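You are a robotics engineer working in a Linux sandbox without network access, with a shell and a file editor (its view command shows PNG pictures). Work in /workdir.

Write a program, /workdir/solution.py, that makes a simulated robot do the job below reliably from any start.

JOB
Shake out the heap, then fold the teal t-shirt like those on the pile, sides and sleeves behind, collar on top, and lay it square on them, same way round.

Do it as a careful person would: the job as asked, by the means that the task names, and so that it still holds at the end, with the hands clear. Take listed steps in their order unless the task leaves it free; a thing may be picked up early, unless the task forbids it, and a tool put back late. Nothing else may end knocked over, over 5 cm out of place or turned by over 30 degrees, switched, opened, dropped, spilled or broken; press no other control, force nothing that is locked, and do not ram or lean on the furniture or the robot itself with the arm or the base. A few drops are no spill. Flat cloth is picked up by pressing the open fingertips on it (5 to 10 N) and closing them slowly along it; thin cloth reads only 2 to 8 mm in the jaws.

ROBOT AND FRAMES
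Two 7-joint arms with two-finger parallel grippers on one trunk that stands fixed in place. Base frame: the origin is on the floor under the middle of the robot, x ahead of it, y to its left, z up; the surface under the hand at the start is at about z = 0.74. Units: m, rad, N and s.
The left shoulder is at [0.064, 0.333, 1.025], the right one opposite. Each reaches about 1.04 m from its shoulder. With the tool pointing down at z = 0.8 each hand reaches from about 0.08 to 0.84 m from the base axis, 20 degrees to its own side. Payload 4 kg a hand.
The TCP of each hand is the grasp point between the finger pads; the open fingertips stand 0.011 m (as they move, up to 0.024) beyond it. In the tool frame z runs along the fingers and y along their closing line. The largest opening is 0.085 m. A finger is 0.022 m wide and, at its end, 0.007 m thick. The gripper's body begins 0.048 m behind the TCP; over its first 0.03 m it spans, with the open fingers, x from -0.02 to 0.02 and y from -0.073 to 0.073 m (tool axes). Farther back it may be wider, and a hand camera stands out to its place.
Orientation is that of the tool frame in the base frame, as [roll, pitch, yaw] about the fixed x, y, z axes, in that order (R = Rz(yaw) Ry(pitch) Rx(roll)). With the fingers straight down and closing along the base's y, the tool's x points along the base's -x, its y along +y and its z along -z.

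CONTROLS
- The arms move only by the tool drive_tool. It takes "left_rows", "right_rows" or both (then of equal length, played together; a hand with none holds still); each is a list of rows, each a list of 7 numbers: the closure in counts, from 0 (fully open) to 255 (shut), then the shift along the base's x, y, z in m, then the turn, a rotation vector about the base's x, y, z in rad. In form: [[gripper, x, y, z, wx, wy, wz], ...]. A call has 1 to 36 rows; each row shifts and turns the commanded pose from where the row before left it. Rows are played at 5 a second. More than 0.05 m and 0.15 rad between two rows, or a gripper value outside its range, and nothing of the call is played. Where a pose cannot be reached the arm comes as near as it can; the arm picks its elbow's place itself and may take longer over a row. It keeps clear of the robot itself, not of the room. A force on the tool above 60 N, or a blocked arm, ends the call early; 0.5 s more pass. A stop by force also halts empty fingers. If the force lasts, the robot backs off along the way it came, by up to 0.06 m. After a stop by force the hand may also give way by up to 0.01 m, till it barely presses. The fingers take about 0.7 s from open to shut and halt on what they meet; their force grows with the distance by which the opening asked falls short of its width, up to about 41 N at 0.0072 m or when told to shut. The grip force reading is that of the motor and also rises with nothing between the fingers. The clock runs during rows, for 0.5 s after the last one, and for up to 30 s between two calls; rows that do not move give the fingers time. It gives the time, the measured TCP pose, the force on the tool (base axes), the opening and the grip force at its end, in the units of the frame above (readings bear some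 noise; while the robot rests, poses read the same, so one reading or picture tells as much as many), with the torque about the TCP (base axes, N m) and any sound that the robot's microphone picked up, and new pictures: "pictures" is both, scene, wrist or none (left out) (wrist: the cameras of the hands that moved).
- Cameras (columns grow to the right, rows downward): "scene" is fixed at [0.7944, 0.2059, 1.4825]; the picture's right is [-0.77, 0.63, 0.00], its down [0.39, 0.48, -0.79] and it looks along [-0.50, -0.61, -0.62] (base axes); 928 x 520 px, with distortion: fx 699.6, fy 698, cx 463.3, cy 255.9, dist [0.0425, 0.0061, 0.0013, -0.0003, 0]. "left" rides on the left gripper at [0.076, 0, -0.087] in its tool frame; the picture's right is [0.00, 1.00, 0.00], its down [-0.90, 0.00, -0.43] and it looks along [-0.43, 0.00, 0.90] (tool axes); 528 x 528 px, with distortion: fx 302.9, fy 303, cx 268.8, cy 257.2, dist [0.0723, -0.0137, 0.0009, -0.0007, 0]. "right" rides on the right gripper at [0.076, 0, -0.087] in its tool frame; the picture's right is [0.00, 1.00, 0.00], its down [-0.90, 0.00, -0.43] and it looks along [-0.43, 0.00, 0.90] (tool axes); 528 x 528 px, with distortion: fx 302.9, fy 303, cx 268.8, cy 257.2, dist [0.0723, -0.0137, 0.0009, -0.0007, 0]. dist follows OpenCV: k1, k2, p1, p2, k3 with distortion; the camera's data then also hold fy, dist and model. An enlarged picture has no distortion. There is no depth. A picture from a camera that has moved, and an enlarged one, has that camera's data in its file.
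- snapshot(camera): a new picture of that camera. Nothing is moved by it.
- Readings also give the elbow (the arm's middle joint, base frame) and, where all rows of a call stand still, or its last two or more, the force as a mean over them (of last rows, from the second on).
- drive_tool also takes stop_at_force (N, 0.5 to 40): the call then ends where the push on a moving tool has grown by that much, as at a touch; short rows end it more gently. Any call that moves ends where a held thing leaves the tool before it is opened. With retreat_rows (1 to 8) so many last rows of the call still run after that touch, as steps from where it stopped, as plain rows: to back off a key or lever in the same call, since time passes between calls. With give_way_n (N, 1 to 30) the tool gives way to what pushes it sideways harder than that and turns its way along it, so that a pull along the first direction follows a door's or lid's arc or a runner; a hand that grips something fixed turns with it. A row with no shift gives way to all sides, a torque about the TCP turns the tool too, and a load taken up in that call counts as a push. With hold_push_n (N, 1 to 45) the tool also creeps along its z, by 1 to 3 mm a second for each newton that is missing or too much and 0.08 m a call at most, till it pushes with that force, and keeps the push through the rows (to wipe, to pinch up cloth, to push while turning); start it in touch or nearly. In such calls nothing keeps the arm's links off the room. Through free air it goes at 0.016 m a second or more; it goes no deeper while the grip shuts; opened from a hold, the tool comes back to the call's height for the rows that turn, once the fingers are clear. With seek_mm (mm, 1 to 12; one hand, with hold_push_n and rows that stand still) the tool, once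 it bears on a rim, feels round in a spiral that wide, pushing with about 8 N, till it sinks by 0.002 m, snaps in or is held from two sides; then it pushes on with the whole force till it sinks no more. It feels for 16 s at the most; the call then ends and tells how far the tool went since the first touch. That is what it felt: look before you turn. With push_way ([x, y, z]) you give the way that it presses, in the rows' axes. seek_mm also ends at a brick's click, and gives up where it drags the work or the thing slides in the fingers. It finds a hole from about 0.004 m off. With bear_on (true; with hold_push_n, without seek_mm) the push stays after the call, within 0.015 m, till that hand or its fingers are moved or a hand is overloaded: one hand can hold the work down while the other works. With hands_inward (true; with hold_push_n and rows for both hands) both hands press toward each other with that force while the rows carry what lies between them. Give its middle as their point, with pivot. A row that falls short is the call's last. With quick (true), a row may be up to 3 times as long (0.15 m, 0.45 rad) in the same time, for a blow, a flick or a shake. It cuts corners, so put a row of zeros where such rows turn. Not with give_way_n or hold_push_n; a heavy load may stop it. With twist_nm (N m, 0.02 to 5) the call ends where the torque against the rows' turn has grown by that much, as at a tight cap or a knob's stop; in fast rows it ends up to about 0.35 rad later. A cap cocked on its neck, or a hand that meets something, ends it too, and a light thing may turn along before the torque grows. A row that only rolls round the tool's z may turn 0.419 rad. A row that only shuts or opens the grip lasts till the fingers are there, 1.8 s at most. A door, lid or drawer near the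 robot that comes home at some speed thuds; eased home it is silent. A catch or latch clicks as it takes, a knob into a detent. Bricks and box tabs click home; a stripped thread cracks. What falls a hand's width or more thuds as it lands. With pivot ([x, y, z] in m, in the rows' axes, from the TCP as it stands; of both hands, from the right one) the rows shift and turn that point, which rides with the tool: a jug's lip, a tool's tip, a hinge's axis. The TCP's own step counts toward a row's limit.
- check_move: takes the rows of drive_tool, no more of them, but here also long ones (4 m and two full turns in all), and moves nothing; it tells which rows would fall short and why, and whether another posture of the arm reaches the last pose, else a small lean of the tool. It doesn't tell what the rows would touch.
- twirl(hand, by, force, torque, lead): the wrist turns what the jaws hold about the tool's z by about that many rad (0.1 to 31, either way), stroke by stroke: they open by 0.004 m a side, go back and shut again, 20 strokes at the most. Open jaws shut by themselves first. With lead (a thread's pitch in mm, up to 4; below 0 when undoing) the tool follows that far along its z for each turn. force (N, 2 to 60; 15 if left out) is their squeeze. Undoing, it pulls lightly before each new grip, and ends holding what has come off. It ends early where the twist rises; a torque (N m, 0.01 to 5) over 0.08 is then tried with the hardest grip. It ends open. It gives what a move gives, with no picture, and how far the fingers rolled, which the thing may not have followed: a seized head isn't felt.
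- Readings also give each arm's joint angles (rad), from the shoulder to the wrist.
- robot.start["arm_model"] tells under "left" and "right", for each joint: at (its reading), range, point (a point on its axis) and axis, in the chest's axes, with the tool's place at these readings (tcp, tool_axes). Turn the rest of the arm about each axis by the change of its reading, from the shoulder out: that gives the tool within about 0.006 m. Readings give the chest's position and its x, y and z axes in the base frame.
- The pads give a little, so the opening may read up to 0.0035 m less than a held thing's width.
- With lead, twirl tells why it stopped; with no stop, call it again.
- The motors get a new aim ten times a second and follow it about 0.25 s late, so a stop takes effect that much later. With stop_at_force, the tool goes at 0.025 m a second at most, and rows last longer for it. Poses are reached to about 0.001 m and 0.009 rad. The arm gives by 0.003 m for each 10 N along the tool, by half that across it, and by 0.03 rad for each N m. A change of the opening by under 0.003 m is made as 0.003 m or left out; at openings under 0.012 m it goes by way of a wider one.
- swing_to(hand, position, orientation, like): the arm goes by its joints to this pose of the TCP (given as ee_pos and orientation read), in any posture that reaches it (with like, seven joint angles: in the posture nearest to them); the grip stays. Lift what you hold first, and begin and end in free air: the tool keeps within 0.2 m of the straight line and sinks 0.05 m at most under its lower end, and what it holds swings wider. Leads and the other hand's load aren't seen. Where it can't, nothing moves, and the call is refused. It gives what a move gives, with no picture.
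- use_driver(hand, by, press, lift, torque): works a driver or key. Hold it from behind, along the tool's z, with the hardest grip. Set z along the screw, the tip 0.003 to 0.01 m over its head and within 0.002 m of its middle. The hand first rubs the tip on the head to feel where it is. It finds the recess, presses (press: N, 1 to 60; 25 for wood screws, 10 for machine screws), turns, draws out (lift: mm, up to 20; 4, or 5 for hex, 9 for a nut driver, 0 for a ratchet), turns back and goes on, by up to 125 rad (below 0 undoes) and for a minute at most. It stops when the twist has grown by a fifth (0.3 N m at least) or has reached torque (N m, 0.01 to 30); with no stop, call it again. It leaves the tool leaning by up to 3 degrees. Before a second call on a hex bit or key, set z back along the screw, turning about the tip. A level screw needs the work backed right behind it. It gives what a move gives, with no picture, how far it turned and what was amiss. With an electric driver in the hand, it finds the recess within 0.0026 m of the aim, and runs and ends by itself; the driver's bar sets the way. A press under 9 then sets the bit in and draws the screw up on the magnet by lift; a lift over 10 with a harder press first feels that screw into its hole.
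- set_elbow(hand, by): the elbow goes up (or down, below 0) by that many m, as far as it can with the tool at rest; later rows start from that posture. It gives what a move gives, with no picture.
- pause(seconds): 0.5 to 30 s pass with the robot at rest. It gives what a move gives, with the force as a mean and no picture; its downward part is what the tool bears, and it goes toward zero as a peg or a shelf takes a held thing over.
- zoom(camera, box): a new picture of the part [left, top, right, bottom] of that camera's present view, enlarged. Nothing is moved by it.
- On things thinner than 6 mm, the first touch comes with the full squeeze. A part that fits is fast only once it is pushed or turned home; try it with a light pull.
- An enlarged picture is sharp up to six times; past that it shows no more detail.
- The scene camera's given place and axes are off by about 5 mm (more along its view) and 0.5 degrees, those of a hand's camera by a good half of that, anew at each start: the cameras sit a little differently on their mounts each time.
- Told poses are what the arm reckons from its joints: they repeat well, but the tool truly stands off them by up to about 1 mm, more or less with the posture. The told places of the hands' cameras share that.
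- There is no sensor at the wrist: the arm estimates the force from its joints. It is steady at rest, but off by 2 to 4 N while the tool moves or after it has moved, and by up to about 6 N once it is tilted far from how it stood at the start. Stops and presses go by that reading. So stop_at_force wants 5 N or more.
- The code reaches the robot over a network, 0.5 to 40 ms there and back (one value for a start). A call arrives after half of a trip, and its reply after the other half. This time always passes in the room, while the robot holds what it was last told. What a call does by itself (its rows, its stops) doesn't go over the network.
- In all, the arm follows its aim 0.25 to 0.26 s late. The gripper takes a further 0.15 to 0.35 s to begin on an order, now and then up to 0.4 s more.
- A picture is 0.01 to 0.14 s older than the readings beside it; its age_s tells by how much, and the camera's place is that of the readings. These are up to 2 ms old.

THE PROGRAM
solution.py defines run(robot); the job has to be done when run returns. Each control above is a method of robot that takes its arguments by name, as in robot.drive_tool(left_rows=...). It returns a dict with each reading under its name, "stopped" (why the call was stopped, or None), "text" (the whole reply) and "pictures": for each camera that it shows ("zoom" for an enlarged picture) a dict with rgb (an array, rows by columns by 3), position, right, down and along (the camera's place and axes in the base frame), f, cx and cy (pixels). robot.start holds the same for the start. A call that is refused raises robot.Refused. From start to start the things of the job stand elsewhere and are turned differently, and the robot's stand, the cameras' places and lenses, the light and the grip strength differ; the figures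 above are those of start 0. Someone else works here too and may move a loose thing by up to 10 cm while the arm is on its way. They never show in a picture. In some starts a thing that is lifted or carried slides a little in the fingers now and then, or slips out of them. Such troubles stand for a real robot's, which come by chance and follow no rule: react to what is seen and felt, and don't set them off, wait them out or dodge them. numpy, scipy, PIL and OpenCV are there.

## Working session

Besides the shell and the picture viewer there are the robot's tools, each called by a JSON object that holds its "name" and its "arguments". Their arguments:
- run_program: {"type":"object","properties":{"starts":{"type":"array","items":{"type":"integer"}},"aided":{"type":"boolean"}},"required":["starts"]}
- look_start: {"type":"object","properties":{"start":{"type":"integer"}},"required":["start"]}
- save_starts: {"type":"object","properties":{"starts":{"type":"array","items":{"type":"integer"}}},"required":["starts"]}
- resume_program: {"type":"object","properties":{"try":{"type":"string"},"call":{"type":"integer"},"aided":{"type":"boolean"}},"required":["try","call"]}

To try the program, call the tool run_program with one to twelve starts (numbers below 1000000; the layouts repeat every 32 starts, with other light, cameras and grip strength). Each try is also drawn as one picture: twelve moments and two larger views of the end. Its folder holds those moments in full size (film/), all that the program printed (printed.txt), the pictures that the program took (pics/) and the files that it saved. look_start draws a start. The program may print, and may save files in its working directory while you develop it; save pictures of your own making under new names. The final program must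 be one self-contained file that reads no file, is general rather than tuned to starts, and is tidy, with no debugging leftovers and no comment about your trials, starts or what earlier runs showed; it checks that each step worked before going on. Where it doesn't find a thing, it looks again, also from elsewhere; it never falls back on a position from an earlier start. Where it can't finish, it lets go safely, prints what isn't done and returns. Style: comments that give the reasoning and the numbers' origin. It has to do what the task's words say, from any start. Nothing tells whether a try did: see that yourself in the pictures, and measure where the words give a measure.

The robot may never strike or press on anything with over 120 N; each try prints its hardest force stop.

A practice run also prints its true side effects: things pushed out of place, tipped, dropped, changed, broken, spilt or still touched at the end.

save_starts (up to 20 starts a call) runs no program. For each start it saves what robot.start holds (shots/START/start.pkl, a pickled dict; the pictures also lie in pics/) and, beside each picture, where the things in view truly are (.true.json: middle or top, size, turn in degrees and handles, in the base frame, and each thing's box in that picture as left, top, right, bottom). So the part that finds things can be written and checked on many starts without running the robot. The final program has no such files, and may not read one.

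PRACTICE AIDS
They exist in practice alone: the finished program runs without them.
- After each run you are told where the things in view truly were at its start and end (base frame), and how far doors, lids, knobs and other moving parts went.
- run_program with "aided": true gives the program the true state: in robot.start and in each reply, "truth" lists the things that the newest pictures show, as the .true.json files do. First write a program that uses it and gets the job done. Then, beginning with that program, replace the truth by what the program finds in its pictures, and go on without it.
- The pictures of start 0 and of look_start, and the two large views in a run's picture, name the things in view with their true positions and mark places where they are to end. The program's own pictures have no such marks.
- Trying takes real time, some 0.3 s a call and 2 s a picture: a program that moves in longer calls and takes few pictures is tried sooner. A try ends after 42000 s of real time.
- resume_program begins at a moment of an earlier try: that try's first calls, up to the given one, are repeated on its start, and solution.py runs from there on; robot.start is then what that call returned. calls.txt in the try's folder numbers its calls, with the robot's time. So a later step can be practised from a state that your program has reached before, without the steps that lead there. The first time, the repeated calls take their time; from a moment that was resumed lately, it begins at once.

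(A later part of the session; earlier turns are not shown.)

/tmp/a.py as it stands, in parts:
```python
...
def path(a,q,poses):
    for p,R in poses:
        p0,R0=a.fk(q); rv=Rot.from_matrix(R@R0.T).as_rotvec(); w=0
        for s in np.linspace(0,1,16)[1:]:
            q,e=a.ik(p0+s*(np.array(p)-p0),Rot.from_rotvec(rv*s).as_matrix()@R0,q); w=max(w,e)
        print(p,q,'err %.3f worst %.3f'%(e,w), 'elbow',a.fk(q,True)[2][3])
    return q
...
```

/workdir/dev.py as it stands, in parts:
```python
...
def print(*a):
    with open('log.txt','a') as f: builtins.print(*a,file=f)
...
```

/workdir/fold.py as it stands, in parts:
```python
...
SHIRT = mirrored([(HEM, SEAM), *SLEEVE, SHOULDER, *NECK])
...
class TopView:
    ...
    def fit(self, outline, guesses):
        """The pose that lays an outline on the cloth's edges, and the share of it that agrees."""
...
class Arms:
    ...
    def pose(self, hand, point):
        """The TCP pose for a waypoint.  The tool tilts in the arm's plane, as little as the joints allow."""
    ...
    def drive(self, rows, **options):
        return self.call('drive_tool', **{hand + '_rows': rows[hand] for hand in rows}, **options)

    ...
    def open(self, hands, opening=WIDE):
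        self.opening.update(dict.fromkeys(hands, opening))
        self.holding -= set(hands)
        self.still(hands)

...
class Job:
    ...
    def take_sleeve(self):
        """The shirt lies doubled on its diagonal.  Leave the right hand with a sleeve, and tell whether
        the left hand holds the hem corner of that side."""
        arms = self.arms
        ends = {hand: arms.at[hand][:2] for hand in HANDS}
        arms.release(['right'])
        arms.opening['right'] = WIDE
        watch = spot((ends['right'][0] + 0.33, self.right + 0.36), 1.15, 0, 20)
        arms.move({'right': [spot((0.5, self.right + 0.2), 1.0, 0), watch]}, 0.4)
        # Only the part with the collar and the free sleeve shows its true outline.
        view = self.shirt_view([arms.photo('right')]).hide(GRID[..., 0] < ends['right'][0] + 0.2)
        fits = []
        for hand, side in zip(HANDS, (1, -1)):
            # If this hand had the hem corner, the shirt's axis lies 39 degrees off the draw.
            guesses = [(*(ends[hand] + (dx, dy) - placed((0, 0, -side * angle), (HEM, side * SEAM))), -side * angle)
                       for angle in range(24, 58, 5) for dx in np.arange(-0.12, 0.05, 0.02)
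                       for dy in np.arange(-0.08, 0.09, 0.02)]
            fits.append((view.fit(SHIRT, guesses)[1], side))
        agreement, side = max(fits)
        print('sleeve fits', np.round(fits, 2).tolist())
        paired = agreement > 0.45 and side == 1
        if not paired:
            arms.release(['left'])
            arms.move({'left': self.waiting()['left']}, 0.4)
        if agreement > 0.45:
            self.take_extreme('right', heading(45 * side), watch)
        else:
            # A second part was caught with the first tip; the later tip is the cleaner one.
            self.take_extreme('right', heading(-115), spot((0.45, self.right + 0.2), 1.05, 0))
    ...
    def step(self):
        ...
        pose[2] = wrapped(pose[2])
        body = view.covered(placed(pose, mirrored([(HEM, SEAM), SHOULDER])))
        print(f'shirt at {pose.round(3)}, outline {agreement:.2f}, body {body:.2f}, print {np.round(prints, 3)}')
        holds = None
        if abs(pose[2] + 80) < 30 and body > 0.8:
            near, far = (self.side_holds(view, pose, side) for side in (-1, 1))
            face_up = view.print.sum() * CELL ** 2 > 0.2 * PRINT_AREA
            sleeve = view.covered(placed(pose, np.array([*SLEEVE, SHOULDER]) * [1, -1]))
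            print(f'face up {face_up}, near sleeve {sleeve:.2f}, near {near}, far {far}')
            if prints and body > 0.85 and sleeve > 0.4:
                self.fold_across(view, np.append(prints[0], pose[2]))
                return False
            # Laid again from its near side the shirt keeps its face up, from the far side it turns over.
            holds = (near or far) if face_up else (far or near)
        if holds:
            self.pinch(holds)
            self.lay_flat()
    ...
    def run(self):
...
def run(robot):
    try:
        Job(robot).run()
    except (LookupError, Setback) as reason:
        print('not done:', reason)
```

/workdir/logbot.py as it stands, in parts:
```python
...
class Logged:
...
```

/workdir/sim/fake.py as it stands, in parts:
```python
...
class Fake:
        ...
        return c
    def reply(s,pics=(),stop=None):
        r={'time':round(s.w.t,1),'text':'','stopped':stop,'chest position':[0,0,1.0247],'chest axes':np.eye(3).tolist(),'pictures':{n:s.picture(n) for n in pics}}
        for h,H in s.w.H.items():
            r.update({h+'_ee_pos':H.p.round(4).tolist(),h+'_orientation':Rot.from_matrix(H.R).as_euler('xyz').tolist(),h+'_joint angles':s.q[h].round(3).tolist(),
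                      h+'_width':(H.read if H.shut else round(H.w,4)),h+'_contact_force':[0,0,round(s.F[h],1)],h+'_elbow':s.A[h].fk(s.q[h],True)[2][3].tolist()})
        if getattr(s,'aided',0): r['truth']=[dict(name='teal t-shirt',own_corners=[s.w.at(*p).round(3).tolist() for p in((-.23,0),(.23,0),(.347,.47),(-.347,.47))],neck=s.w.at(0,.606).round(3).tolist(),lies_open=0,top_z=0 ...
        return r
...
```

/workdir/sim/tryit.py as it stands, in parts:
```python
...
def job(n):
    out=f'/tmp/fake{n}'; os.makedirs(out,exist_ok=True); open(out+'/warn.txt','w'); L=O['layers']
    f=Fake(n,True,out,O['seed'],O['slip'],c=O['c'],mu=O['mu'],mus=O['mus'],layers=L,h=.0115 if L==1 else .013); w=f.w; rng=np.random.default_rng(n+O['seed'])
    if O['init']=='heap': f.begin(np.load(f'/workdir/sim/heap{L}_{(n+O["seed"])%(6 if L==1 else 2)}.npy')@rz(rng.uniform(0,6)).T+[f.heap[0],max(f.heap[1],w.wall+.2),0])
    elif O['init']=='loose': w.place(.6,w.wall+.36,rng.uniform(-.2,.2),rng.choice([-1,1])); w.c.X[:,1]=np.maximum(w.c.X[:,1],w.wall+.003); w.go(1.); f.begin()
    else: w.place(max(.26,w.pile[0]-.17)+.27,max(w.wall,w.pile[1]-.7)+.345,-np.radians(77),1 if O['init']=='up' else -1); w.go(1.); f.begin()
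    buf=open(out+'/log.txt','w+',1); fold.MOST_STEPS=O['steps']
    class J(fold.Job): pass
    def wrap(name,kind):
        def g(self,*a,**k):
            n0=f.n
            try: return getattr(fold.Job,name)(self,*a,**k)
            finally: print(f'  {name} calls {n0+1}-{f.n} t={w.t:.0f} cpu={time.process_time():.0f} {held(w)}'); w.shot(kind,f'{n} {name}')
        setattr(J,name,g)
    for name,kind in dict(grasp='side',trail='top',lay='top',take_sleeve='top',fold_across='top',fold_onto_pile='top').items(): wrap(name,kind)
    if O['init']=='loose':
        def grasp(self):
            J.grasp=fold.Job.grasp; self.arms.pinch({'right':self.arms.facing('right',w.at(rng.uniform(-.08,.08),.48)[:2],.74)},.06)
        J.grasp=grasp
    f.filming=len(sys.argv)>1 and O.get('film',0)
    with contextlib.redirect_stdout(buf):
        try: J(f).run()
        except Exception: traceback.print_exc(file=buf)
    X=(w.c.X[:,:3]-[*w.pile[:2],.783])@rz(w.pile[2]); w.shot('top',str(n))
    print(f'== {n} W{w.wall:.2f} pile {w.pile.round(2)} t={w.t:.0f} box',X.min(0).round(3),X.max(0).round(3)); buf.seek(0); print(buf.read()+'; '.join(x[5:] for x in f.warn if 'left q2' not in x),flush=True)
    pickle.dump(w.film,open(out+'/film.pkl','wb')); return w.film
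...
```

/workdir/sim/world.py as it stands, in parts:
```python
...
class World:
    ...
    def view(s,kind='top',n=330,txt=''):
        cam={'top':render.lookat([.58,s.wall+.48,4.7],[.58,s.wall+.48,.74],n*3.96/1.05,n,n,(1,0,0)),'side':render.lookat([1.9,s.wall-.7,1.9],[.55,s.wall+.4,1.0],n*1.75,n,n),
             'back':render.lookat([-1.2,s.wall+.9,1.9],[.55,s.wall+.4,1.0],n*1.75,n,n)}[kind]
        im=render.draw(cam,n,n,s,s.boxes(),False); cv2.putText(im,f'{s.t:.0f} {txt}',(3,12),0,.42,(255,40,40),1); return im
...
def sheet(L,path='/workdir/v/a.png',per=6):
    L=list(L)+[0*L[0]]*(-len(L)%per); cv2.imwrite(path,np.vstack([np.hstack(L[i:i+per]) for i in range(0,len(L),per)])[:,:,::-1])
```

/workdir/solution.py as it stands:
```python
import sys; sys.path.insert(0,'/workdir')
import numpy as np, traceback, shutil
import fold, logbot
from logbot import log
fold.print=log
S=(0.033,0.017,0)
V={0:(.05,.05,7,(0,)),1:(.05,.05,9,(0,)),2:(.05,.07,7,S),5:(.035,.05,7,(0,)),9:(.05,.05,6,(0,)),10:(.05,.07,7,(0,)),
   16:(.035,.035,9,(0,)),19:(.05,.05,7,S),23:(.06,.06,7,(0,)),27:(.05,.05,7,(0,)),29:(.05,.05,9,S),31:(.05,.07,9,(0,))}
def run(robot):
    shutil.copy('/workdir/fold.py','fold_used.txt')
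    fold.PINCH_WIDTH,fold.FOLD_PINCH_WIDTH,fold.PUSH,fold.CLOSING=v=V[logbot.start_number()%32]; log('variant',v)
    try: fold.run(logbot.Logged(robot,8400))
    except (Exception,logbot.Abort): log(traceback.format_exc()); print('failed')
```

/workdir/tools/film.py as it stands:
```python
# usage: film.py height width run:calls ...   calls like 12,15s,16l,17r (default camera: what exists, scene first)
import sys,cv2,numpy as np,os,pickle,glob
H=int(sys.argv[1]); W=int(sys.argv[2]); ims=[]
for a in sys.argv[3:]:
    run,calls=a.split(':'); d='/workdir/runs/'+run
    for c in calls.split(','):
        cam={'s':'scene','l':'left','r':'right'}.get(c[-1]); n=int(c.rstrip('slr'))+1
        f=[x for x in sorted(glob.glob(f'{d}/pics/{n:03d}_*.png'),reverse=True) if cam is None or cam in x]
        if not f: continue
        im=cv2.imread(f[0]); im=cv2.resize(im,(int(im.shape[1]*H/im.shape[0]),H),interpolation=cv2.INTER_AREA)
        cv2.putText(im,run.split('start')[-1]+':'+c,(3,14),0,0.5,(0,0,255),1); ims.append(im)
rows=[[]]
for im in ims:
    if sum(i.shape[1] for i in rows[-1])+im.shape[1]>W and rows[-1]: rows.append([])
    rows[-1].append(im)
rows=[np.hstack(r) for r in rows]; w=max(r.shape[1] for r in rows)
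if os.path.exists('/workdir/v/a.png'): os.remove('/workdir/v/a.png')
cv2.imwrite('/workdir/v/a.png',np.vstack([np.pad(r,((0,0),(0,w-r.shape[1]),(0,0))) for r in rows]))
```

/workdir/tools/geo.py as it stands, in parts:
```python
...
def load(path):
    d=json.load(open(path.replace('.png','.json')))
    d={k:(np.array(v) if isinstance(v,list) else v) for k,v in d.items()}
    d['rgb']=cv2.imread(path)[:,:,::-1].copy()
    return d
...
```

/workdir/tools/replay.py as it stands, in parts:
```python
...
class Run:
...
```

View /workdir/v/a.png

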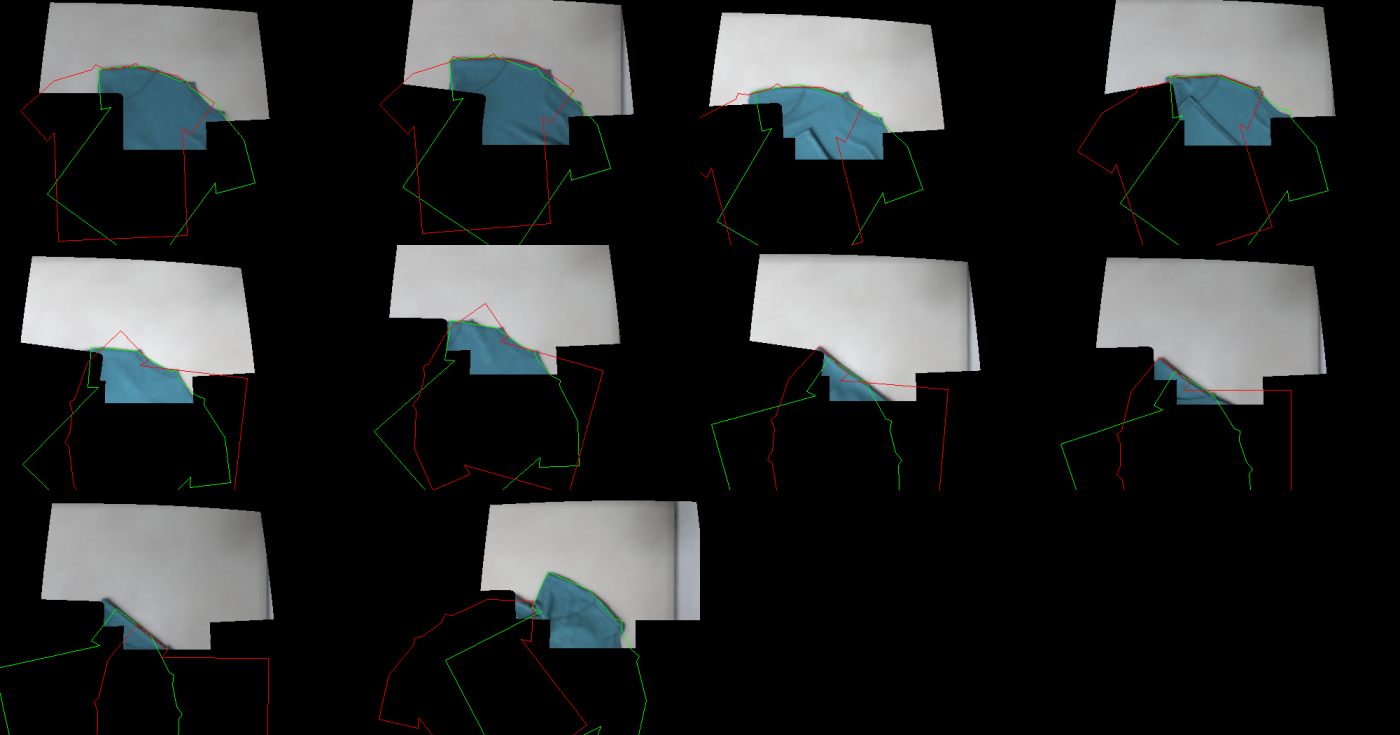

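```bash
cd /workdir; python - <<'E'
s=open('fold.py').read()
s=s.replace("""            fits.append((view.fit(SHIRT, guesses)[1], side))
""","""            pose, agreement = view.fit(SHIRT, guesses)
            fits.append((agreement * (abs(pose[2] + side * 39) < 18), side))
""").replace("agreement > 0.45","agreement > 0.4").replace("ends['right'][0] + 0.33","ends['right'][0] + 0.27").replace("ends['right'][0] + 0.2)","ends['right'][0] + 0.15)")
s=s.replace("print(f'face up {face_up}, near sleeve {sleeve:.2f}, near {near}, far {far}')","print(f'face up {face_up}, near sleeve {sleeve:.2f}, near {bool(near)}, far {bool(far)}')")
open('fold.py','w').write(s)
t=open('sim/tryit.py').read()
t=t.replace("try: J(f).run()","os.chdir(out); open('log.txt','a'); import logbot; logbot.log=lambda *a:print(*a,file=open(out+'/calls.txt','a')); open(out+'/calls.txt','w')\n        try: J(logbot.Logged(f,1e9,False)).run()")
open('sim/tryit.py','w').write(t)
E
cd sim; time python tryit.py steps=3 mu=.9 mus=.7 c=.02 size=225 per=6 seed=1 10 31; grep '^#' /tmp/fake31/calls.txt | sed 's/wall.*stop/stop/; s/drive_tool//; s/stop=None//; s/<shake_out//; s/<step//' | cut -c1-90 | paste - - | column -t -s$'\t'
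```

```text
== 31 W-0.48 pile [ 0.44  0.3  -0.1 ] t=134 box [-0.178 -0.583 -0.041] [ 0.341 -0.092  0.015]
halved at [ 0.656 -0.126 -7.932], outline 0.62, hem 1.00, print [[ 0.656 -0.129]]
shirt at [ 0.66  -0.126 -7.941], outline 0.90, body 1.00, print [[ 0.656 -0.129]]
tip 0.290 behind
  trail calls 10-19 t=33 cpu=18 l[-0.21  0.01]±0.01 r[-0.02  0.48]±0.01
tip 0.395 behind
  trail calls 21-30 t=50 cpu=35 l[-0.21  0.01]±0.01 r[0.23 0.53]±0.04
  lay calls 31-35 t=59 cpu=45 l[-0.21  0.01]±0.01 r[0.23 0.53]±0.04
sleeve fits [[0.52, 1.0], [0.0, -1.0]]
  take_sleeve calls 36-44 t=69 cpu=52 l[-0.21  0.01]±0.01 r[-0.31  0.47]±0.01
  lay calls 45-50 t=81 cpu=62 l[-0.21  0.01]±0.01 r[-0.31  0.47]±0.01
shirt at [ 5.2300e-01 -5.4000e-02 -7.1707e+01], outline 0.52, body 0.99, print []
face up False, near sleeve 1.00, near True, far False
  lay calls 61-66 t=105 cpu=77 l[-0.2   0.09]±0.01 r[-0.29  0.46]±0.01
shirt at [ 5.0000e-01 -2.6000e-02 -7.2015e+01], outline 0.43, body 0.95, print []
face up False, near sleeve 0.99, near True, far False
  lay calls 77-82 t=130 cpu=92 l[-0.19  0.13]±0.00 r[-0.27  0.47]±0.01
not done: the shirt could not be folded onto the pile
37: right q2 =0.01; 52: right q2 =-0.01; 68: right q2 =0.01; 77: right joint step =0.48; 84: right q2 =0.02
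Still running in the background as job /tmp/bash_jobs.1000/c406e15a14ff (pid 6332).
```

View /workdir/v/a.png

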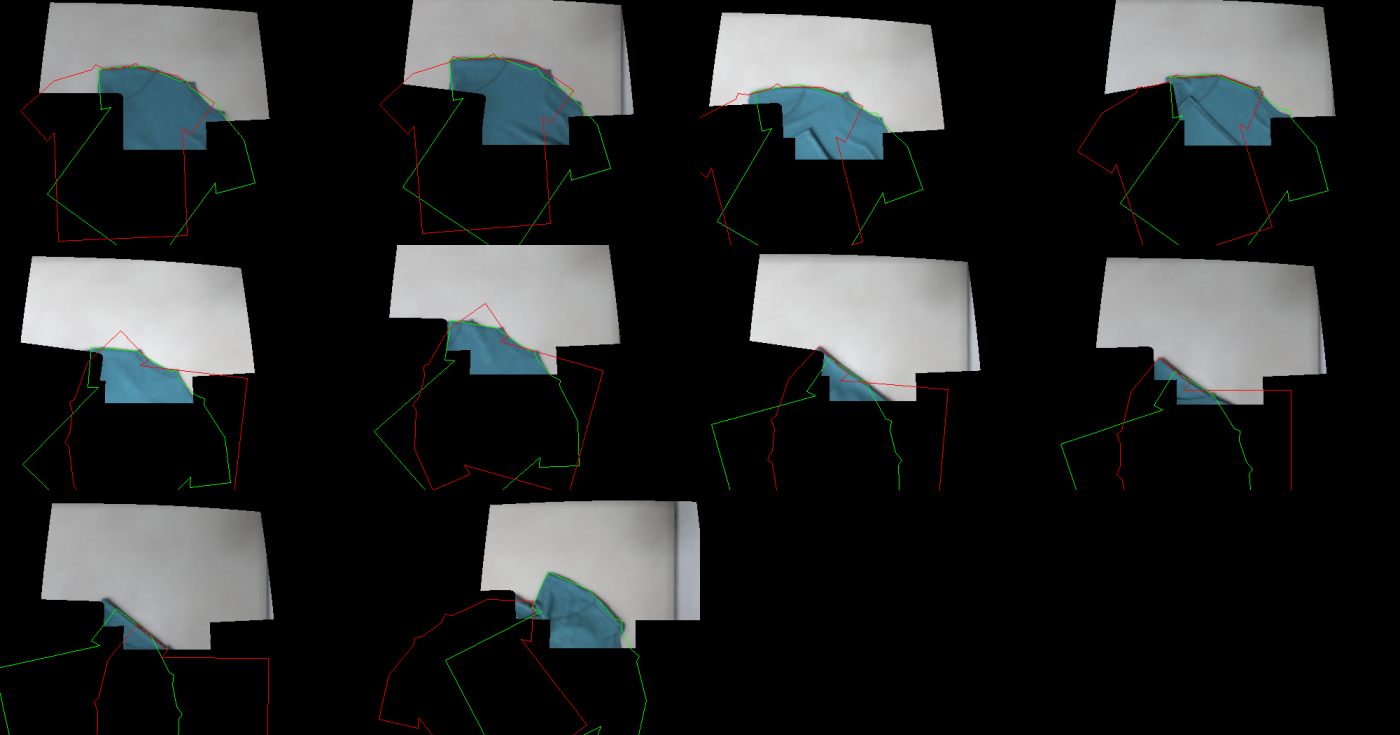

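```bash
cd /workdir/sim; cat /tmp/fake10/log.txt /tmp/fake10/warn.txt; tail -5 /tmp/fake10/calls.txt; ps aux | grep tryit | head; kill -- -$(cat /tmp/bash_jobs.1000/c406e15a14ff/pid); grep '^#' /tmp/fake31/calls.txt | sed 's/wall.*stop/stop/; s/drive_tool//; s/stop=None//; s/<shake_out//; s/<step//' | cut -c1-70 | paste - - | column -t -s$'\t'; python -c "
from world import *
f=pickle.load(open('/tmp/fake31/film.pkl','rb')); sheet(f,per=4)"
```

```text
halved at [ 0.655 -0.139 -8.738], outline 0.60, hem 1.00, print [[ 0.653 -0.142]]
shirt at [ 0.656 -0.14  -8.628], outline 0.89, body 1.00, print [[ 0.653 -0.142]]
tip 0.313 behind
  trail calls 10-19 t=33 cpu=16 l[-0.14  0.02]±0.03 r[0.01 0.48]±0.01
tip 0.266 behind
  trail calls 21-30 t=50 cpu=38 l[-0.14  0.02]±0.03 r[0.18 0.57]±0.04
  trail calls 32-37 t=62 cpu=74 r[0.18 0.57]±0.04
setback: the tip lies too close to the hand that holds the shirt
shirt at [ 0.114 -0.786 35.   ], outline 0.00, body 0.00, print []
#58 drive_tool[9] move<trail<shake_out<step t=84.8 wall=523(+71) stop=None
    l [0.4943, 0.341, 1.1712] w 0.085 F [0, 0, 0] q [-0.22, 0.11, -0.22, 1.38, 0.03, 1.39, 0.53] e [0.1, 0.35, 1.44]
    r [0.5062, -0.0223, 1.1688] w 0.0048 F [0, 0, 0] q [0.44, 0.31, -0.24, 1.16, 0.09, 1.33, -0.05] e [0.18, -0.28, 1.43]
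#59 drive_tool[6] move<trail<shake_out<step t=86.5 wall=584(+62) stop=None
    r [0.5429, -0.0005, 1.5571] w 0.0048 F [0, 0, 0] q [0.43, 0.17, -0.25, 0.64, 0.09, 1.1, -0.02] e [0.12, -0.31, 1.44]
agent     6366  0.0  0.0   4320  2672 ?        S    07:10   0:00 grep tryitbash: column: command not found
```

View /workdir/v/a.png

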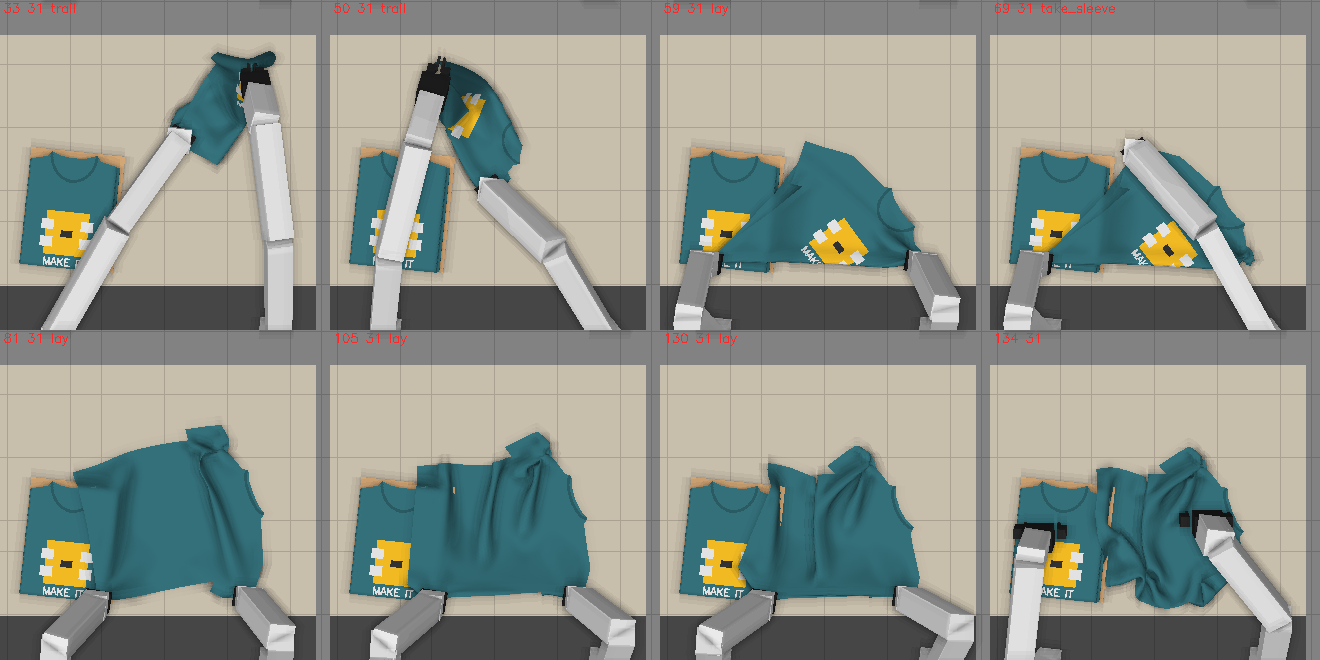

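```bash
cd /workdir; ls runs/009_start1 runs/010_start1; cat runs/009_start1/solution.py 2>/dev/null | head -70; grep -h '>' runs/009_start*/log.txt | cut -c1-200 | sort | uniq -c | sort -rn | head -20; grep '^#' /tmp/fake31/calls.txt | sed 's/wall.*stop/stop/; s/drive_tool//; s/stop=None//; s/<shake_out//; s/<step//' | cut -c1-60 | head -60 | paste - - -
```

```text
runs/009_start1:
calls.txt
film
film.png
log.pkl
log.txt
pics
printed.txt
solution.py

runs/010_start1:
calls.txt
film
film.png
log.pkl
log.txt
pics
printed.txt
solution.py
import sys; sys.path.insert(0,'/workdir')
import numpy as np, traceback
import fold, logbot
from fold import *
from logbot import log
fold.print=log
def run(robot):
    R=logbot.Logged(robot,1500); J=Job(R); A=J.arms; n=logbot.start_number()
    try:
        J.survey(); log('pile',J.pile.round(3),'wall',J.wall,'right',J.right,'near',J.near)
        J.look(); log('pile',J.pile.round(3))
        y=J.pile[1]-0.25
        try: A.pinch({'left':spot((J.near+.03,y),TABLE,0),'right':A.facing('right',(0.80,y),TABLE)},[.03,.05,.085][n%3])
        except Setback as e: log('setback',e)
        A.move({h:[A.at[h]+[0,0,.25,0,0]] for h in HANDS})
        pose=np.array([J.near+.12+.113*.866,J.right+.46-.056,-30.])
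        holds={'left':CROSS_FOLD+.02,'right':CROSS_FOLD+.22}
        def follow(frames): A.move({h:[spot(placed(f,(x,y)),z,f[2]) for f,y,z in frames] for h,x in holds.items()})
        hang=SIDE_FOLD+SHIRT[:,1].max(); top=PILE_TOP+.012; pile=J.pile; between=(pose+pile)/2+[.05,0,0]
        follow([(pose,-SIDE_FOLD,TABLE+.2)])
        follow([(pose+[.05,0,0],-.02,TABLE+.33),(between,-.07,top+hang+.03),(pile,-.07,top+hang+.03)])
        follow([(pile,-.07,top+hang),(pile,.04,top+.37),(pile,SIDE_FOLD,top+2*SIDE_FOLD)])
        follow([(pile,.05,top+.21),(pile,-SIDE_FOLD+.03,top+.05),(pile,-SIDE_FOLD,top+.015)])
        A.release(HANDS); J.look(); log('pile',J.pile.round(3))
    except (Exception,logbot.Abort): log(traceback.format_exc()); print('failed')
      1     > the right upper arm leant on something, up to 91 N
#1 [14] unpark<survey t=4.3 	#2 swing_to[0] unpark<survey t=7.2 	#3 swing_to[0] unpark<survey t=10.1 
#4 snapshot[0] photo<take_photos<survey t=10.1 	#5 snapshot[0] photo<take_photos<survey t=10.1 	#6 [10] move<pinch t=12.6 
#7 [4] still<pinch t=13.9 	#8 [1] still<pinch t=15.3 	#9 [4] shut<pinch t=16.6 
#10 [9] move<trail t=18.9 	#11 [7] move<trail t=20.8 	#12 [6] move<shake<trail t=22.5 
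#13 [9] move<trail t=24.8 	#14 [9] move<trail t=27.1 	#15 snapshot[0] photo<take_extreme<trail t=27.1 
#16 [7] move<pinch<pinch<take_extreme<trail t=29.0 	#17 [4] still<pinch<pinch<take_extreme<trail t=30.3 	#18 [1] still<pinch<pinch<take_extreme<trail t=31.6 
#19 [4] shut<pinch<pinch<take_extreme<trail t=32.9 	#20 [1] still<open t=34.6 	#21 [9] move<trail t=36.9 
#22 [6] move<trail t=38.6 	#23 [6] move<shake<trail t=40.3 	#24 [8] move<trail t=42.4 
#25 [8] move<trail t=44.5 	#26 snapshot[0] photo<take_extreme<trail t=44.5 	#27 [6] move<pinch<pinch<take_extreme<trail t=46.2 
#28 [4] still<pinch<pinch<take_extreme<trail t=47.5 	#29 [1] still<pinch<pinch<take_extreme<trail t=48.9 	#30 [4] shut<pinch<pinch<take_extreme<trail t=50.2 
#31 [11] move<lay t=52.9 	#32 [6] move<shake<lay t=54.6 	#33 [2] move<carry<lay t=55.5 
#34 [7] move<carry<lay t=57.4 	#35 [7] move<carry<lay t=59.3 	#36 [1] still<open<release<take_sleeve t=60.4 
#37 [2] move<release<take_sleeve t=61.3 	#38 [7] move<take_sleeve t=63.2 	#39 snapshot[0] photo<take_sleeve t=63.2 
#40 snapshot[0] photo<take_extreme<take_sleeve t=63.2 	#41 [8] move<pinch<pinch<take_extreme<take_sleeve t=65.3 	#42 [4] still<pinch<pinch<take_extreme<take_sleeve t=66.6 
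#43 [1] still<pinch<pinch<take_extreme<take_sleeve t=68.0 	#44 [4] shut<pinch<pinch<take_extreme<take_sleeve t=69.3 	#45 [7] move<lay<lay_flat t=71.2 
#46 [7] move<lay<lay_flat t=73.1 	#47 [6] move<shake<lay<lay_flat t=74.8 	#48 [4] move<carry<lay<lay_flat t=76.1 
#49 [10] move<carry<lay<lay_flat t=78.6 	#50 [10] move<carry<lay<lay_flat t=81.1 	#51 [1] still<open<release<lay_flat t=82.3 
#52 [2] move<release<lay_flat t=83.2 	#53 [7] move<look t=85.1 	#54 snapshot[0] photo<take_photos<look t=85.1 
#55 snapshot[0] photo<take_photos<look t=85.1 	#56 [9] move<pinch<pinch t=87.4 	#57 [2] pinch<pinch t=89.6 
#58 [4] still<pinch<pinch t=90.9 	#59 [1] still<pinch<pinch t=92.3 	#60 [4] shut<pinch<pinch t=93.6 
```

```bash
cd /workdir; grep -l 'leant' runs/0{09,10,11}_*/log.txt; grep -B4 'leant' runs/0{09,10,11}_*/log.txt | cut -c1-230; grep -h '    >' runs/01[01]_*/log.txt | cut -c1-160 | sed 's/[0-9.]\+/N/g' | sort | uniq -c | sort -rn | head; for r in runs/011_*; do echo $r $(grep -c . $r/printed.txt) $(tail -3 $r/printed.txt | cut -c1-200); done
```

```text
runs/009_start10/log.txt
runs/010_start10/log.txt
runs/011_start10/log.txt
runs/009_start10/log.txt-#1 drive_tool[14] unpark<survey t=6.0 wall=18(+18) stop=stopped in row 14 (right hand): the arm was blocked (upper arm on something outside); the commanded pose is now the measured one
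runs/009_start10/log.txt-    l [0.45, 0.1196, 1.0998] w 0.0851 F [0.3, -0.7, -0.6] q [1.24, 0.49, 1.26, 1.34, -0.47, 1.62, 0.02]
runs/009_start10/log.txt-    r [0.4468, -0.2725, 1.1109] w 0.0851 F [1.6, -1.0, 0.2] q [-0.66, 0.36, -1.18, 1.44, 0.36, 1.55, -0.56]
runs/009_start10/log.txt:    > the right upper arm leant on something, up to 91 N
--
runs/010_start10/log.txt-#1 drive_tool[14] unpark<survey t=5.9 wall=17(+17) stop=stopped in row 14 (right hand): the arm was blocked (upper arm on something outside); the commanded pose is now the measured one
runs/010_start10/log.txt-    l [0.4498, 0.1195, 1.0997] w 0.0851 F [-0.8, -0.8, 0.1] q [1.23, 0.48, 1.23, 1.34, -0.45, 1.62, 0.08]
runs/010_start10/log.txt-    r [0.4499, -0.2795, 1.1011] w 0.0851 F [1.4, -0.2, 0.3] q [-0.63, 0.36, -1.1, 1.44, 0.32, 1.53, -0.59]
runs/010_start10/log.txt:    > the right upper arm leant on something, up to 27 N
--
runs/011_start10/log.txt-variant (0.05, 0.07, 7, (0,))
runs/011_start10/log.txt-#1 drive_tool[14] unpark<survey t=6.0 wall=16(+16) stop=stopped in row 14 (right hand): the arm was blocked (upper arm on something outside); the commanded pose is now the measured one
runs/011_start10/log.txt-    l [0.45, 0.1196, 1.0998] w 0.0851 F [0.3, -0.7, -0.6] q [1.24, 0.49, 1.26, 1.34, -0.47, 1.62, 0.02] e [0.14, 0.14, 1.39]
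runs/011_start10/log.txt-    r [0.4468, -0.2725, 1.1109] w 0.0851 F [1.6, -1.0, 0.2] q [-0.66, 0.36, -1.18, 1.44, 0.36, 1.55, -0.56] e [0.17, -0.42, 1.42]
runs/011_start10/log.txt:    > the right upper arm leant on something, up to 91 N
      2     > the right upper arm leant on something, up to N N
runs/011_start0 0
runs/011_start1 1 failed
runs/011_start10 1 failed
runs/011_start16 1 failed
runs/011_start19 0
runs/011_start2 1 failed
runs/011_start23 0
runs/011_start27 1 failed
runs/011_start29 0
runs/011_start31 1 failed
runs/011_start5 0
runs/011_start9 0
```

```bash
cd /workdir/tools; cat kin.py; cat > q.py <<'E'
from replay import *
WALL=[-0.6,-0.703,-0.54,-0.537,-0.585,-0.6,-0.545,-0.535,-0.597,-0.5,-0.497,-0.49,-0.535,-0.497,-0.6,-0.587,-0.502,-0.492,-0.6,-0.49,-0.495,-0.603,-0.593,-0.49,-0.5,-0.487,-0.54,-0.5,-0.54,-0.5,-0.492,-0.482]
for n in range(32):
    st=pickle.load(open(f'/workdir/shots/{n}/start.pkl','rb'))
    s=f"{n:2d} W{WALL[n]:.2f} R {np.round(st['right_ee_pos'],2)} q {np.round(st['right_joint angles'],2).tolist()} e {np.round(st['right_elbow'],2)}"
    for b in('011','009'):
        if os.path.exists(f'/workdir/runs/{b}_start{n}/log.pkl'):
            L=Run(f'{b}_start{n}').L; r=L[0][2]; s+=f" -> {np.round(r['right_joint angles'],2).tolist()} e {np.round(r['right_elbow'],2)} -> {np.round(L[2][2]['right_joint angles'],2).tolist()} {L[2][2]['time']}"; break
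    print(s)
for n in (0,1,5,10,20,31):
    st=pickle.load(open(f'/workdir/shots/{n}/start.pkl','rb')); print(n,'L',np.round(st['left_ee_pos'],2),np.round(st['left_joint angles'],2).tolist(),np.round(st['left_elbow'],2))
print([j for j in st['arm_model']['right'].items()][:3])
E
python q.py; python film.py 400 1400 011_start10:1,2,3 011_start9:1
```

```text
import numpy as np, pickle
from scipy.spatial.transform import Rotation as Rot
from scipy.optimize import least_squares
def rod(a,t):
    K=np.array([[0,-a[2],a[1]],[a[2],0,-a[0]],[-a[1],a[0],0]]); return np.eye(3)+np.sin(t)*K+(1-np.cos(t))*K@K
class Arm:
    def __init__(s,start,h):
        m=start['arm_model'][h]; c=np.array(start['chest position'])
        s.at=np.array(m['at']); s.rng=np.array(m['range']); s.pt=np.array(m['point'])+c
        s.ax=np.array(m['axis']); s.ax/=np.linalg.norm(s.ax,axis=1)[:,None]
        s.tcp=np.array(m['tcp'])+c; s.R=np.array(m['tool_axes']).T
    def fk(s,q,full=False):
        R=np.eye(3);t=np.zeros(3);P=[];A=[]
        for i in range(7):
            P.append(R@s.pt[i]+t);A.append(R@s.ax[i])
            Ri=rod(s.ax[i],q[i]-s.at[i]); t=t+R@(s.pt[i]-Ri@s.pt[i]); R=R@Ri
        if full: return R@s.tcp+t,R@s.R,np.array(P),np.array(A)
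        return R@s.tcp+t,R@s.R
    def ik(s,p,R,q0,it=60):
        q=np.array(q0,float)
        for k in range(it):
            a,B,P,A=s.fk(q,True)
            e=np.r_[p-a,0.3*Rot.from_matrix(R@B.T).as_rotvec()]
            if np.linalg.norm(e)<3e-4: break
            J=np.vstack([np.cross(A,a-P).T,0.3*A.T])
            dq=J.T@np.linalg.solve(J@J.T+1e-3*np.eye(6),e)
            lock=((q<=s.rng[:,0]+1e-6)&(dq<0))|((q>=s.rng[:,1]-1e-6)&(dq>0))
            if lock.any():
                J[:,lock]=0; dq=J.T@np.linalg.solve(J@J.T+1e-3*np.eye(6),e)
            q=np.clip(q+dq*min(1,0.4/max(1e-9,abs(dq).max())),s.rng[:,0],s.rng[:,1])
        return q,np.linalg.norm(e)
def tool(z,x):
    z=np.array(z,float);z/=np.linalg.norm(z);x=np.array(x,float);x-=z*(x@z);x/=np.linalg.norm(x)
    return np.stack([x,np.cross(z,x),z],1)
 0 W-0.60 R [ 0.41 -0.48  1.13] q [0.3, 0.19, 0.87, 1.45, -0.14, 1.57, -2.58] e [ 0.14 -0.31  1.44] -> [-0.68, 0.4, -1.2, 1.44, 0.37, 1.55, -0.5] e [ 0.18 -0.44  1.41] -> [0.14, 0.26, -0.03, 0.84, 0.01, 1.77, -0.18] 12.2
 1 W-0.70 R [ 0.37 -0.55  1.07] q [-0.27, 0.17, 0.42, 1.61, -0.07, 1.38, -2.44] e [ 0.13 -0.36  1.44] -> [-0.68, 0.39, -1.19, 1.45, 0.37, 1.54, -0.49] e [ 0.18 -0.43  1.42] -> [0.14, 0.26, -0.05, 0.85, 0.02, 1.77, -0.18] 12.8
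 2 W-0.54 R [ 0.3  -0.35  1.09] q [-1.67, -0.48, -0.95, 1.83, -0.38, 1.6, -2.37] e [ 0.07 -0.13  1.4 ] -> [-2.44, -0.27, -2.3, 1.45, -0.2, 1.51, 0.14] e [ 0.14 -0.24  1.43] -> [0.12, 0.26, -0.07, 0.85, 0.02, 1.77, -0.18] 15.7
 3 W-0.54 R [ 0.28 -0.36  1.06] q [-1.7, -0.5, -0.9, 1.96, -0.38, 1.51, -2.26] e [ 0.08 -0.12  1.39]
 4 W-0.58 R [ 0.28 -0.36  1.04] q [-1.67, -0.47, -0.94, 2.04, -0.38, 1.41, -2.29] e [ 0.07 -0.13  1.4 ]
 5 W-0.60 R [ 0.41 -0.45  1.13] q [0.37, 0.15, 0.86, 1.48, -0.12, 1.56, -2.66] e [ 0.13 -0.31  1.44] -> [-0.65, 0.37, -1.12, 1.45, 0.33, 1.53, -0.46] e [ 0.17 -0.42  1.42] -> [0.14, 0.26, -0.04, 0.85, 0.0, 1.77, -0.18] 11.8
 6 W-0.55 R [ 0.43 -0.45  1.06] q [0.38, 0.26, 0.92, 1.61, -0.21, 1.37, -2.58] e [ 0.17 -0.3   1.43]
 7 W-0.54 R [ 0.28 -0.37  1.03] q [-1.66, -0.46, -0.94, 2.06, -0.37, 1.38, -2.29] e [ 0.07 -0.14  1.4 ]
 8 W-0.60 R [ 0.34 -0.47  1.07] q [-0.41, 0.0, 0.05, 1.78, 0.0, 1.35, -2.67] e [ 0.06 -0.34  1.45]
 9 W-0.50 R [ 0.29 -0.36  1.08] q [-1.7, -0.5, -0.92, 1.89, -0.39, 1.57, -2.3] e [ 0.08 -0.13  1.39] -> [-2.44, -0.27, -2.29, 1.45, -0.2, 1.52, 0.14] e [ 0.14 -0.24  1.43] -> [0.13, 0.26, -0.06, 0.85, 0.02, 1.77, -0.18] 15.6
10 W-0.50 R [ 0.38 -0.39  1.12] q [0.0, 0.02, 0.19, 1.59, -0.0, 1.52, -2.95] e [ 0.07 -0.33  1.45] -> [-0.66, 0.36, -1.18, 1.44, 0.36, 1.55, -0.56] e [ 0.17 -0.42  1.42] -> [0.14, 0.26, -0.04, 0.84, 0.01, 1.77, -0.17] 13.4
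11 W-0.49 R [ 0.31 -0.34  1.04] q [-1.78, -0.55, -1.06, 1.97, -0.48, 1.47, -2.3] e [ 0.1  -0.11  1.38]
12 W-0.54 R [ 0.27 -0.37  1.06] q [-1.46, -0.38, -0.82, 2.0, -0.28, 1.42, -2.42] e [ 0.03 -0.17  1.41] -> [-2.53, -0.25, -2.42, 1.45, -0.16, 1.5, 0.11] e [ 0.14 -0.26  1.43] -> [0.11, 0.27, -0.09, 0.84, 0.03, 1.77, -0.18] 15.8
13 W-0.50 R [ 0.25 -0.38  1.06] q [-1.44, -0.4, -0.72, 2.0, -0.26, 1.45, -2.34] e [ 0.03 -0.16  1.41]
14 W-0.60 R [ 0.43 -0.46  1.1 ] q [0.44, 0.25, 1.02, 1.5, -0.22, 1.5, -2.56] e [ 0.16 -0.29  1.43]
15 W-0.59 R [ 0.45 -0.47  1.05] q [0.35, 0.32, 0.96, 1.57, -0.27, 1.38, -2.51] e [ 0.19 -0.29  1.42]
16 W-0.50 R [ 0.28 -0.36  1.11] q [-1.43, -0.38, -0.8, 1.83, -0.27, 1.58, -2.48] e [ 0.03 -0.17  1.41] -> [-2.52, -0.25, -2.4, 1.45, -0.17, 1.51, 0.1] e [ 0.14 -0.25  1.43] -> [0.12, 0.27, -0.07, 0.84, 0.03, 1.77, -0.18] 16.0
17 W-0.49 R [ 0.3  -0.35  1.04] q [-1.76, -0.52, -1.02, 1.99, -0.45, 1.46, -2.29] e [ 0.09 -0.12  1.39]
18 W-0.60 R [ 0.41 -0.45  1.1 ] q [0.58, 0.19, 1.14, 1.58, -0.18, 1.48, -2.58] e [ 0.14 -0.29  1.44]
19 W-0.49 R [ 0.31 -0.34  1.03] q [-1.78, -0.54, -1.08, 2.0, -0.47, 1.44, -2.3] e [ 0.1  -0.11  1.38] -> [-2.44, -0.27, -2.28, 1.45, -0.21, 1.52, 0.15] e [ 0.14 -0.24  1.43] -> [0.14, 0.26, -0.03, 0.85, 0.0, 1.77, -0.17] 15.7
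20 W-0.49 R [ 0.41 -0.41  1.07] q [0.94, 0.4, 1.64, 1.69, -0.4, 1.49, -2.4] e [ 0.17 -0.2   1.41]
21 W-0.60 R [ 0.35 -0.47  1.1 ] q [-0.25, 0.01, 0.22, 1.67, -0.0, 1.46, -2.67] e [ 0.06 -0.34  1.45]
22 W-0.59 R [ 0.26 -0.38  1.04] q [-1.44, -0.38, -0.76, 2.07, -0.26, 1.36, -2.37] e [ 0.03 -0.17  1.41]
23 W-0.49 R [ 0.29 -0.35  1.04] q [-1.66, -0.46, -0.99, 1.99, -0.38, 1.42, -2.36] e [ 0.07 -0.14  1.4 ] -> [-2.49, -0.26, -2.36, 1.45, -0.18, 1.51, 0.13] e [ 0.14 -0.25  1.43] -> [0.12, 0.26, -0.07, 0.85, 0.02, 1.76, -0.18] 15.7
24 W-0.50 R [ 0.27 -0.37  1.1 ] q [-1.44, -0.39, -0.75, 1.85, -0.26, 1.58, -2.41] e [ 0.03 -0.17  1.41]
25 W-0.49 R [ 0.31 -0.34  1.05] q [-1.75, -0.52, -1.05, 1.93, -0.45, 1.5, -2.34] e [ 0.09 -0.12  1.39]
26 W-0.54 R [ 0.27 -0.37  1.08] q [-1.45, -0.39, -0.77, 1.92, -0.27, 1.51, -2.41] e [ 0.03 -0.17  1.41]
27 W-0.50 R [ 0.31 -0.34  1.06] q [-1.74, -0.52, -1.03, 1.89, -0.44, 1.54, -2.35] e [ 0.09 -0.12  1.39] -> [-2.44, -0.27, -2.28, 1.45, -0.21, 1.52, 0.15] e [ 0.14 -0.24  1.43] -> [0.15, 0.26, -0.03, 0.85, 0.01, 1.77, -0.17] 15.9
28 W-0.54 R [ 0.28 -0.37  1.05] q [-1.7, -0.5, -0.89, 1.99, -0.38, 1.49, -2.24] e [ 0.08 -0.12  1.39]
29 W-0.50 R [ 0.38 -0.39  1.11] q [1.26, 0.19, 1.7, 1.63, -0.18, 1.53, -2.69] e [ 0.1  -0.25  1.44] -> [-0.5, 0.29, -0.84, 1.45, 0.21, 1.5, -0.33] e [ 0.16 -0.39  1.43] -> [0.14, 0.26, -0.04, 0.85, 0.01, 1.77, -0.18] 11.2
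30 W-0.49 R [ 0.3  -0.35  1.1 ] q [-1.67, -0.48, -0.94, 1.83, -0.38, 1.61, -2.37] e [ 0.07 -0.13  1.4 ]
31 W-0.48 R [ 0.32 -0.33  1.07] q [-1.73, -0.51, -1.05, 1.86, -0.44, 1.56, -2.4] e [ 0.09 -0.12  1.39] -> [-2.45, -0.26, -2.31, 1.45, -0.2, 1.51, 0.14] e [ 0.14 -0.24  1.43] -> [0.11, 0.27, -0.09, 0.85, 0.03, 1.77, -0.18] 15.6
0 L [ 0.38 -0.02  1.12] [0.87, 0.38, 0.06, 1.16, -0.02, 1.61, 2.33] [0.16 0.22 1.42]
1 L [ 0.54 -0.01  1.09] [0.63, 0.74, 0.05, 0.62, -0.04, 1.78, 2.55] [0.29 0.17 1.34]
5 L [ 0.45 -0.08  1.09] [0.73, 0.66, -0.2, 0.79, 0.12, 1.7, 2.27] [0.26 0.16 1.36]
10 L [ 0.45 -0.07  1.07] [0.86, 0.62, 0.16, 0.92, -0.1, 1.6, 2.41] [0.23 0.15 1.37]
20 L [0.38 0.01 1.05] [0.74, 0.34, -0.07, 1.43, 0.02, 1.37, 2.34] [0.17 0.24 1.42]
31 L [ 0.38 -0.01  1.03] [0.56, 0.42, -0.39, 1.42, 0.16, 1.33, 2.18] [0.21 0.24 1.41]
[('at', [-1.72945, -0.5058, -1.05174, 1.85441, -0.43459, 1.55701, -2.39756]), ('range', [[-3.05433, 3.05433], [-2.19911, 2.19911], [-3.05433, 3.05433], [0.03491, 2.53073], [-3.05433, 3.05433], [-2.04204, 2.04204], [-3.05433, 3.05433]]), ('point', [[0.06, -0.33, -0.1284], [0.0547, -0.3292, 0.0], [0.0645, -0.2275, 0.184], [0.0845, -0.1226, 0.3654], [0.2418, -0.2594, 0.3598], [0.3198, -0.331, 0.3583], [0.3199, -0.3307, 0.1908]])]Traceback (most recent call last):
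  File "/workdir/tools/film.py", line 16, in <module>
    rows=[np.hstack(r) for r in rows]; w=max(r.shape[1] for r in rows)
          ~~~~~~~~~^^^
    return _nx.concatenate(arrs, 1, dtype=dtype, casting=casting)
           ~~~~~~~~~~~~~~~^^^^^^^^^^^^^^^^^^^^^^^^^^^^^^^^^^^^^^^
ValueError: need at least one array to concatenate
```

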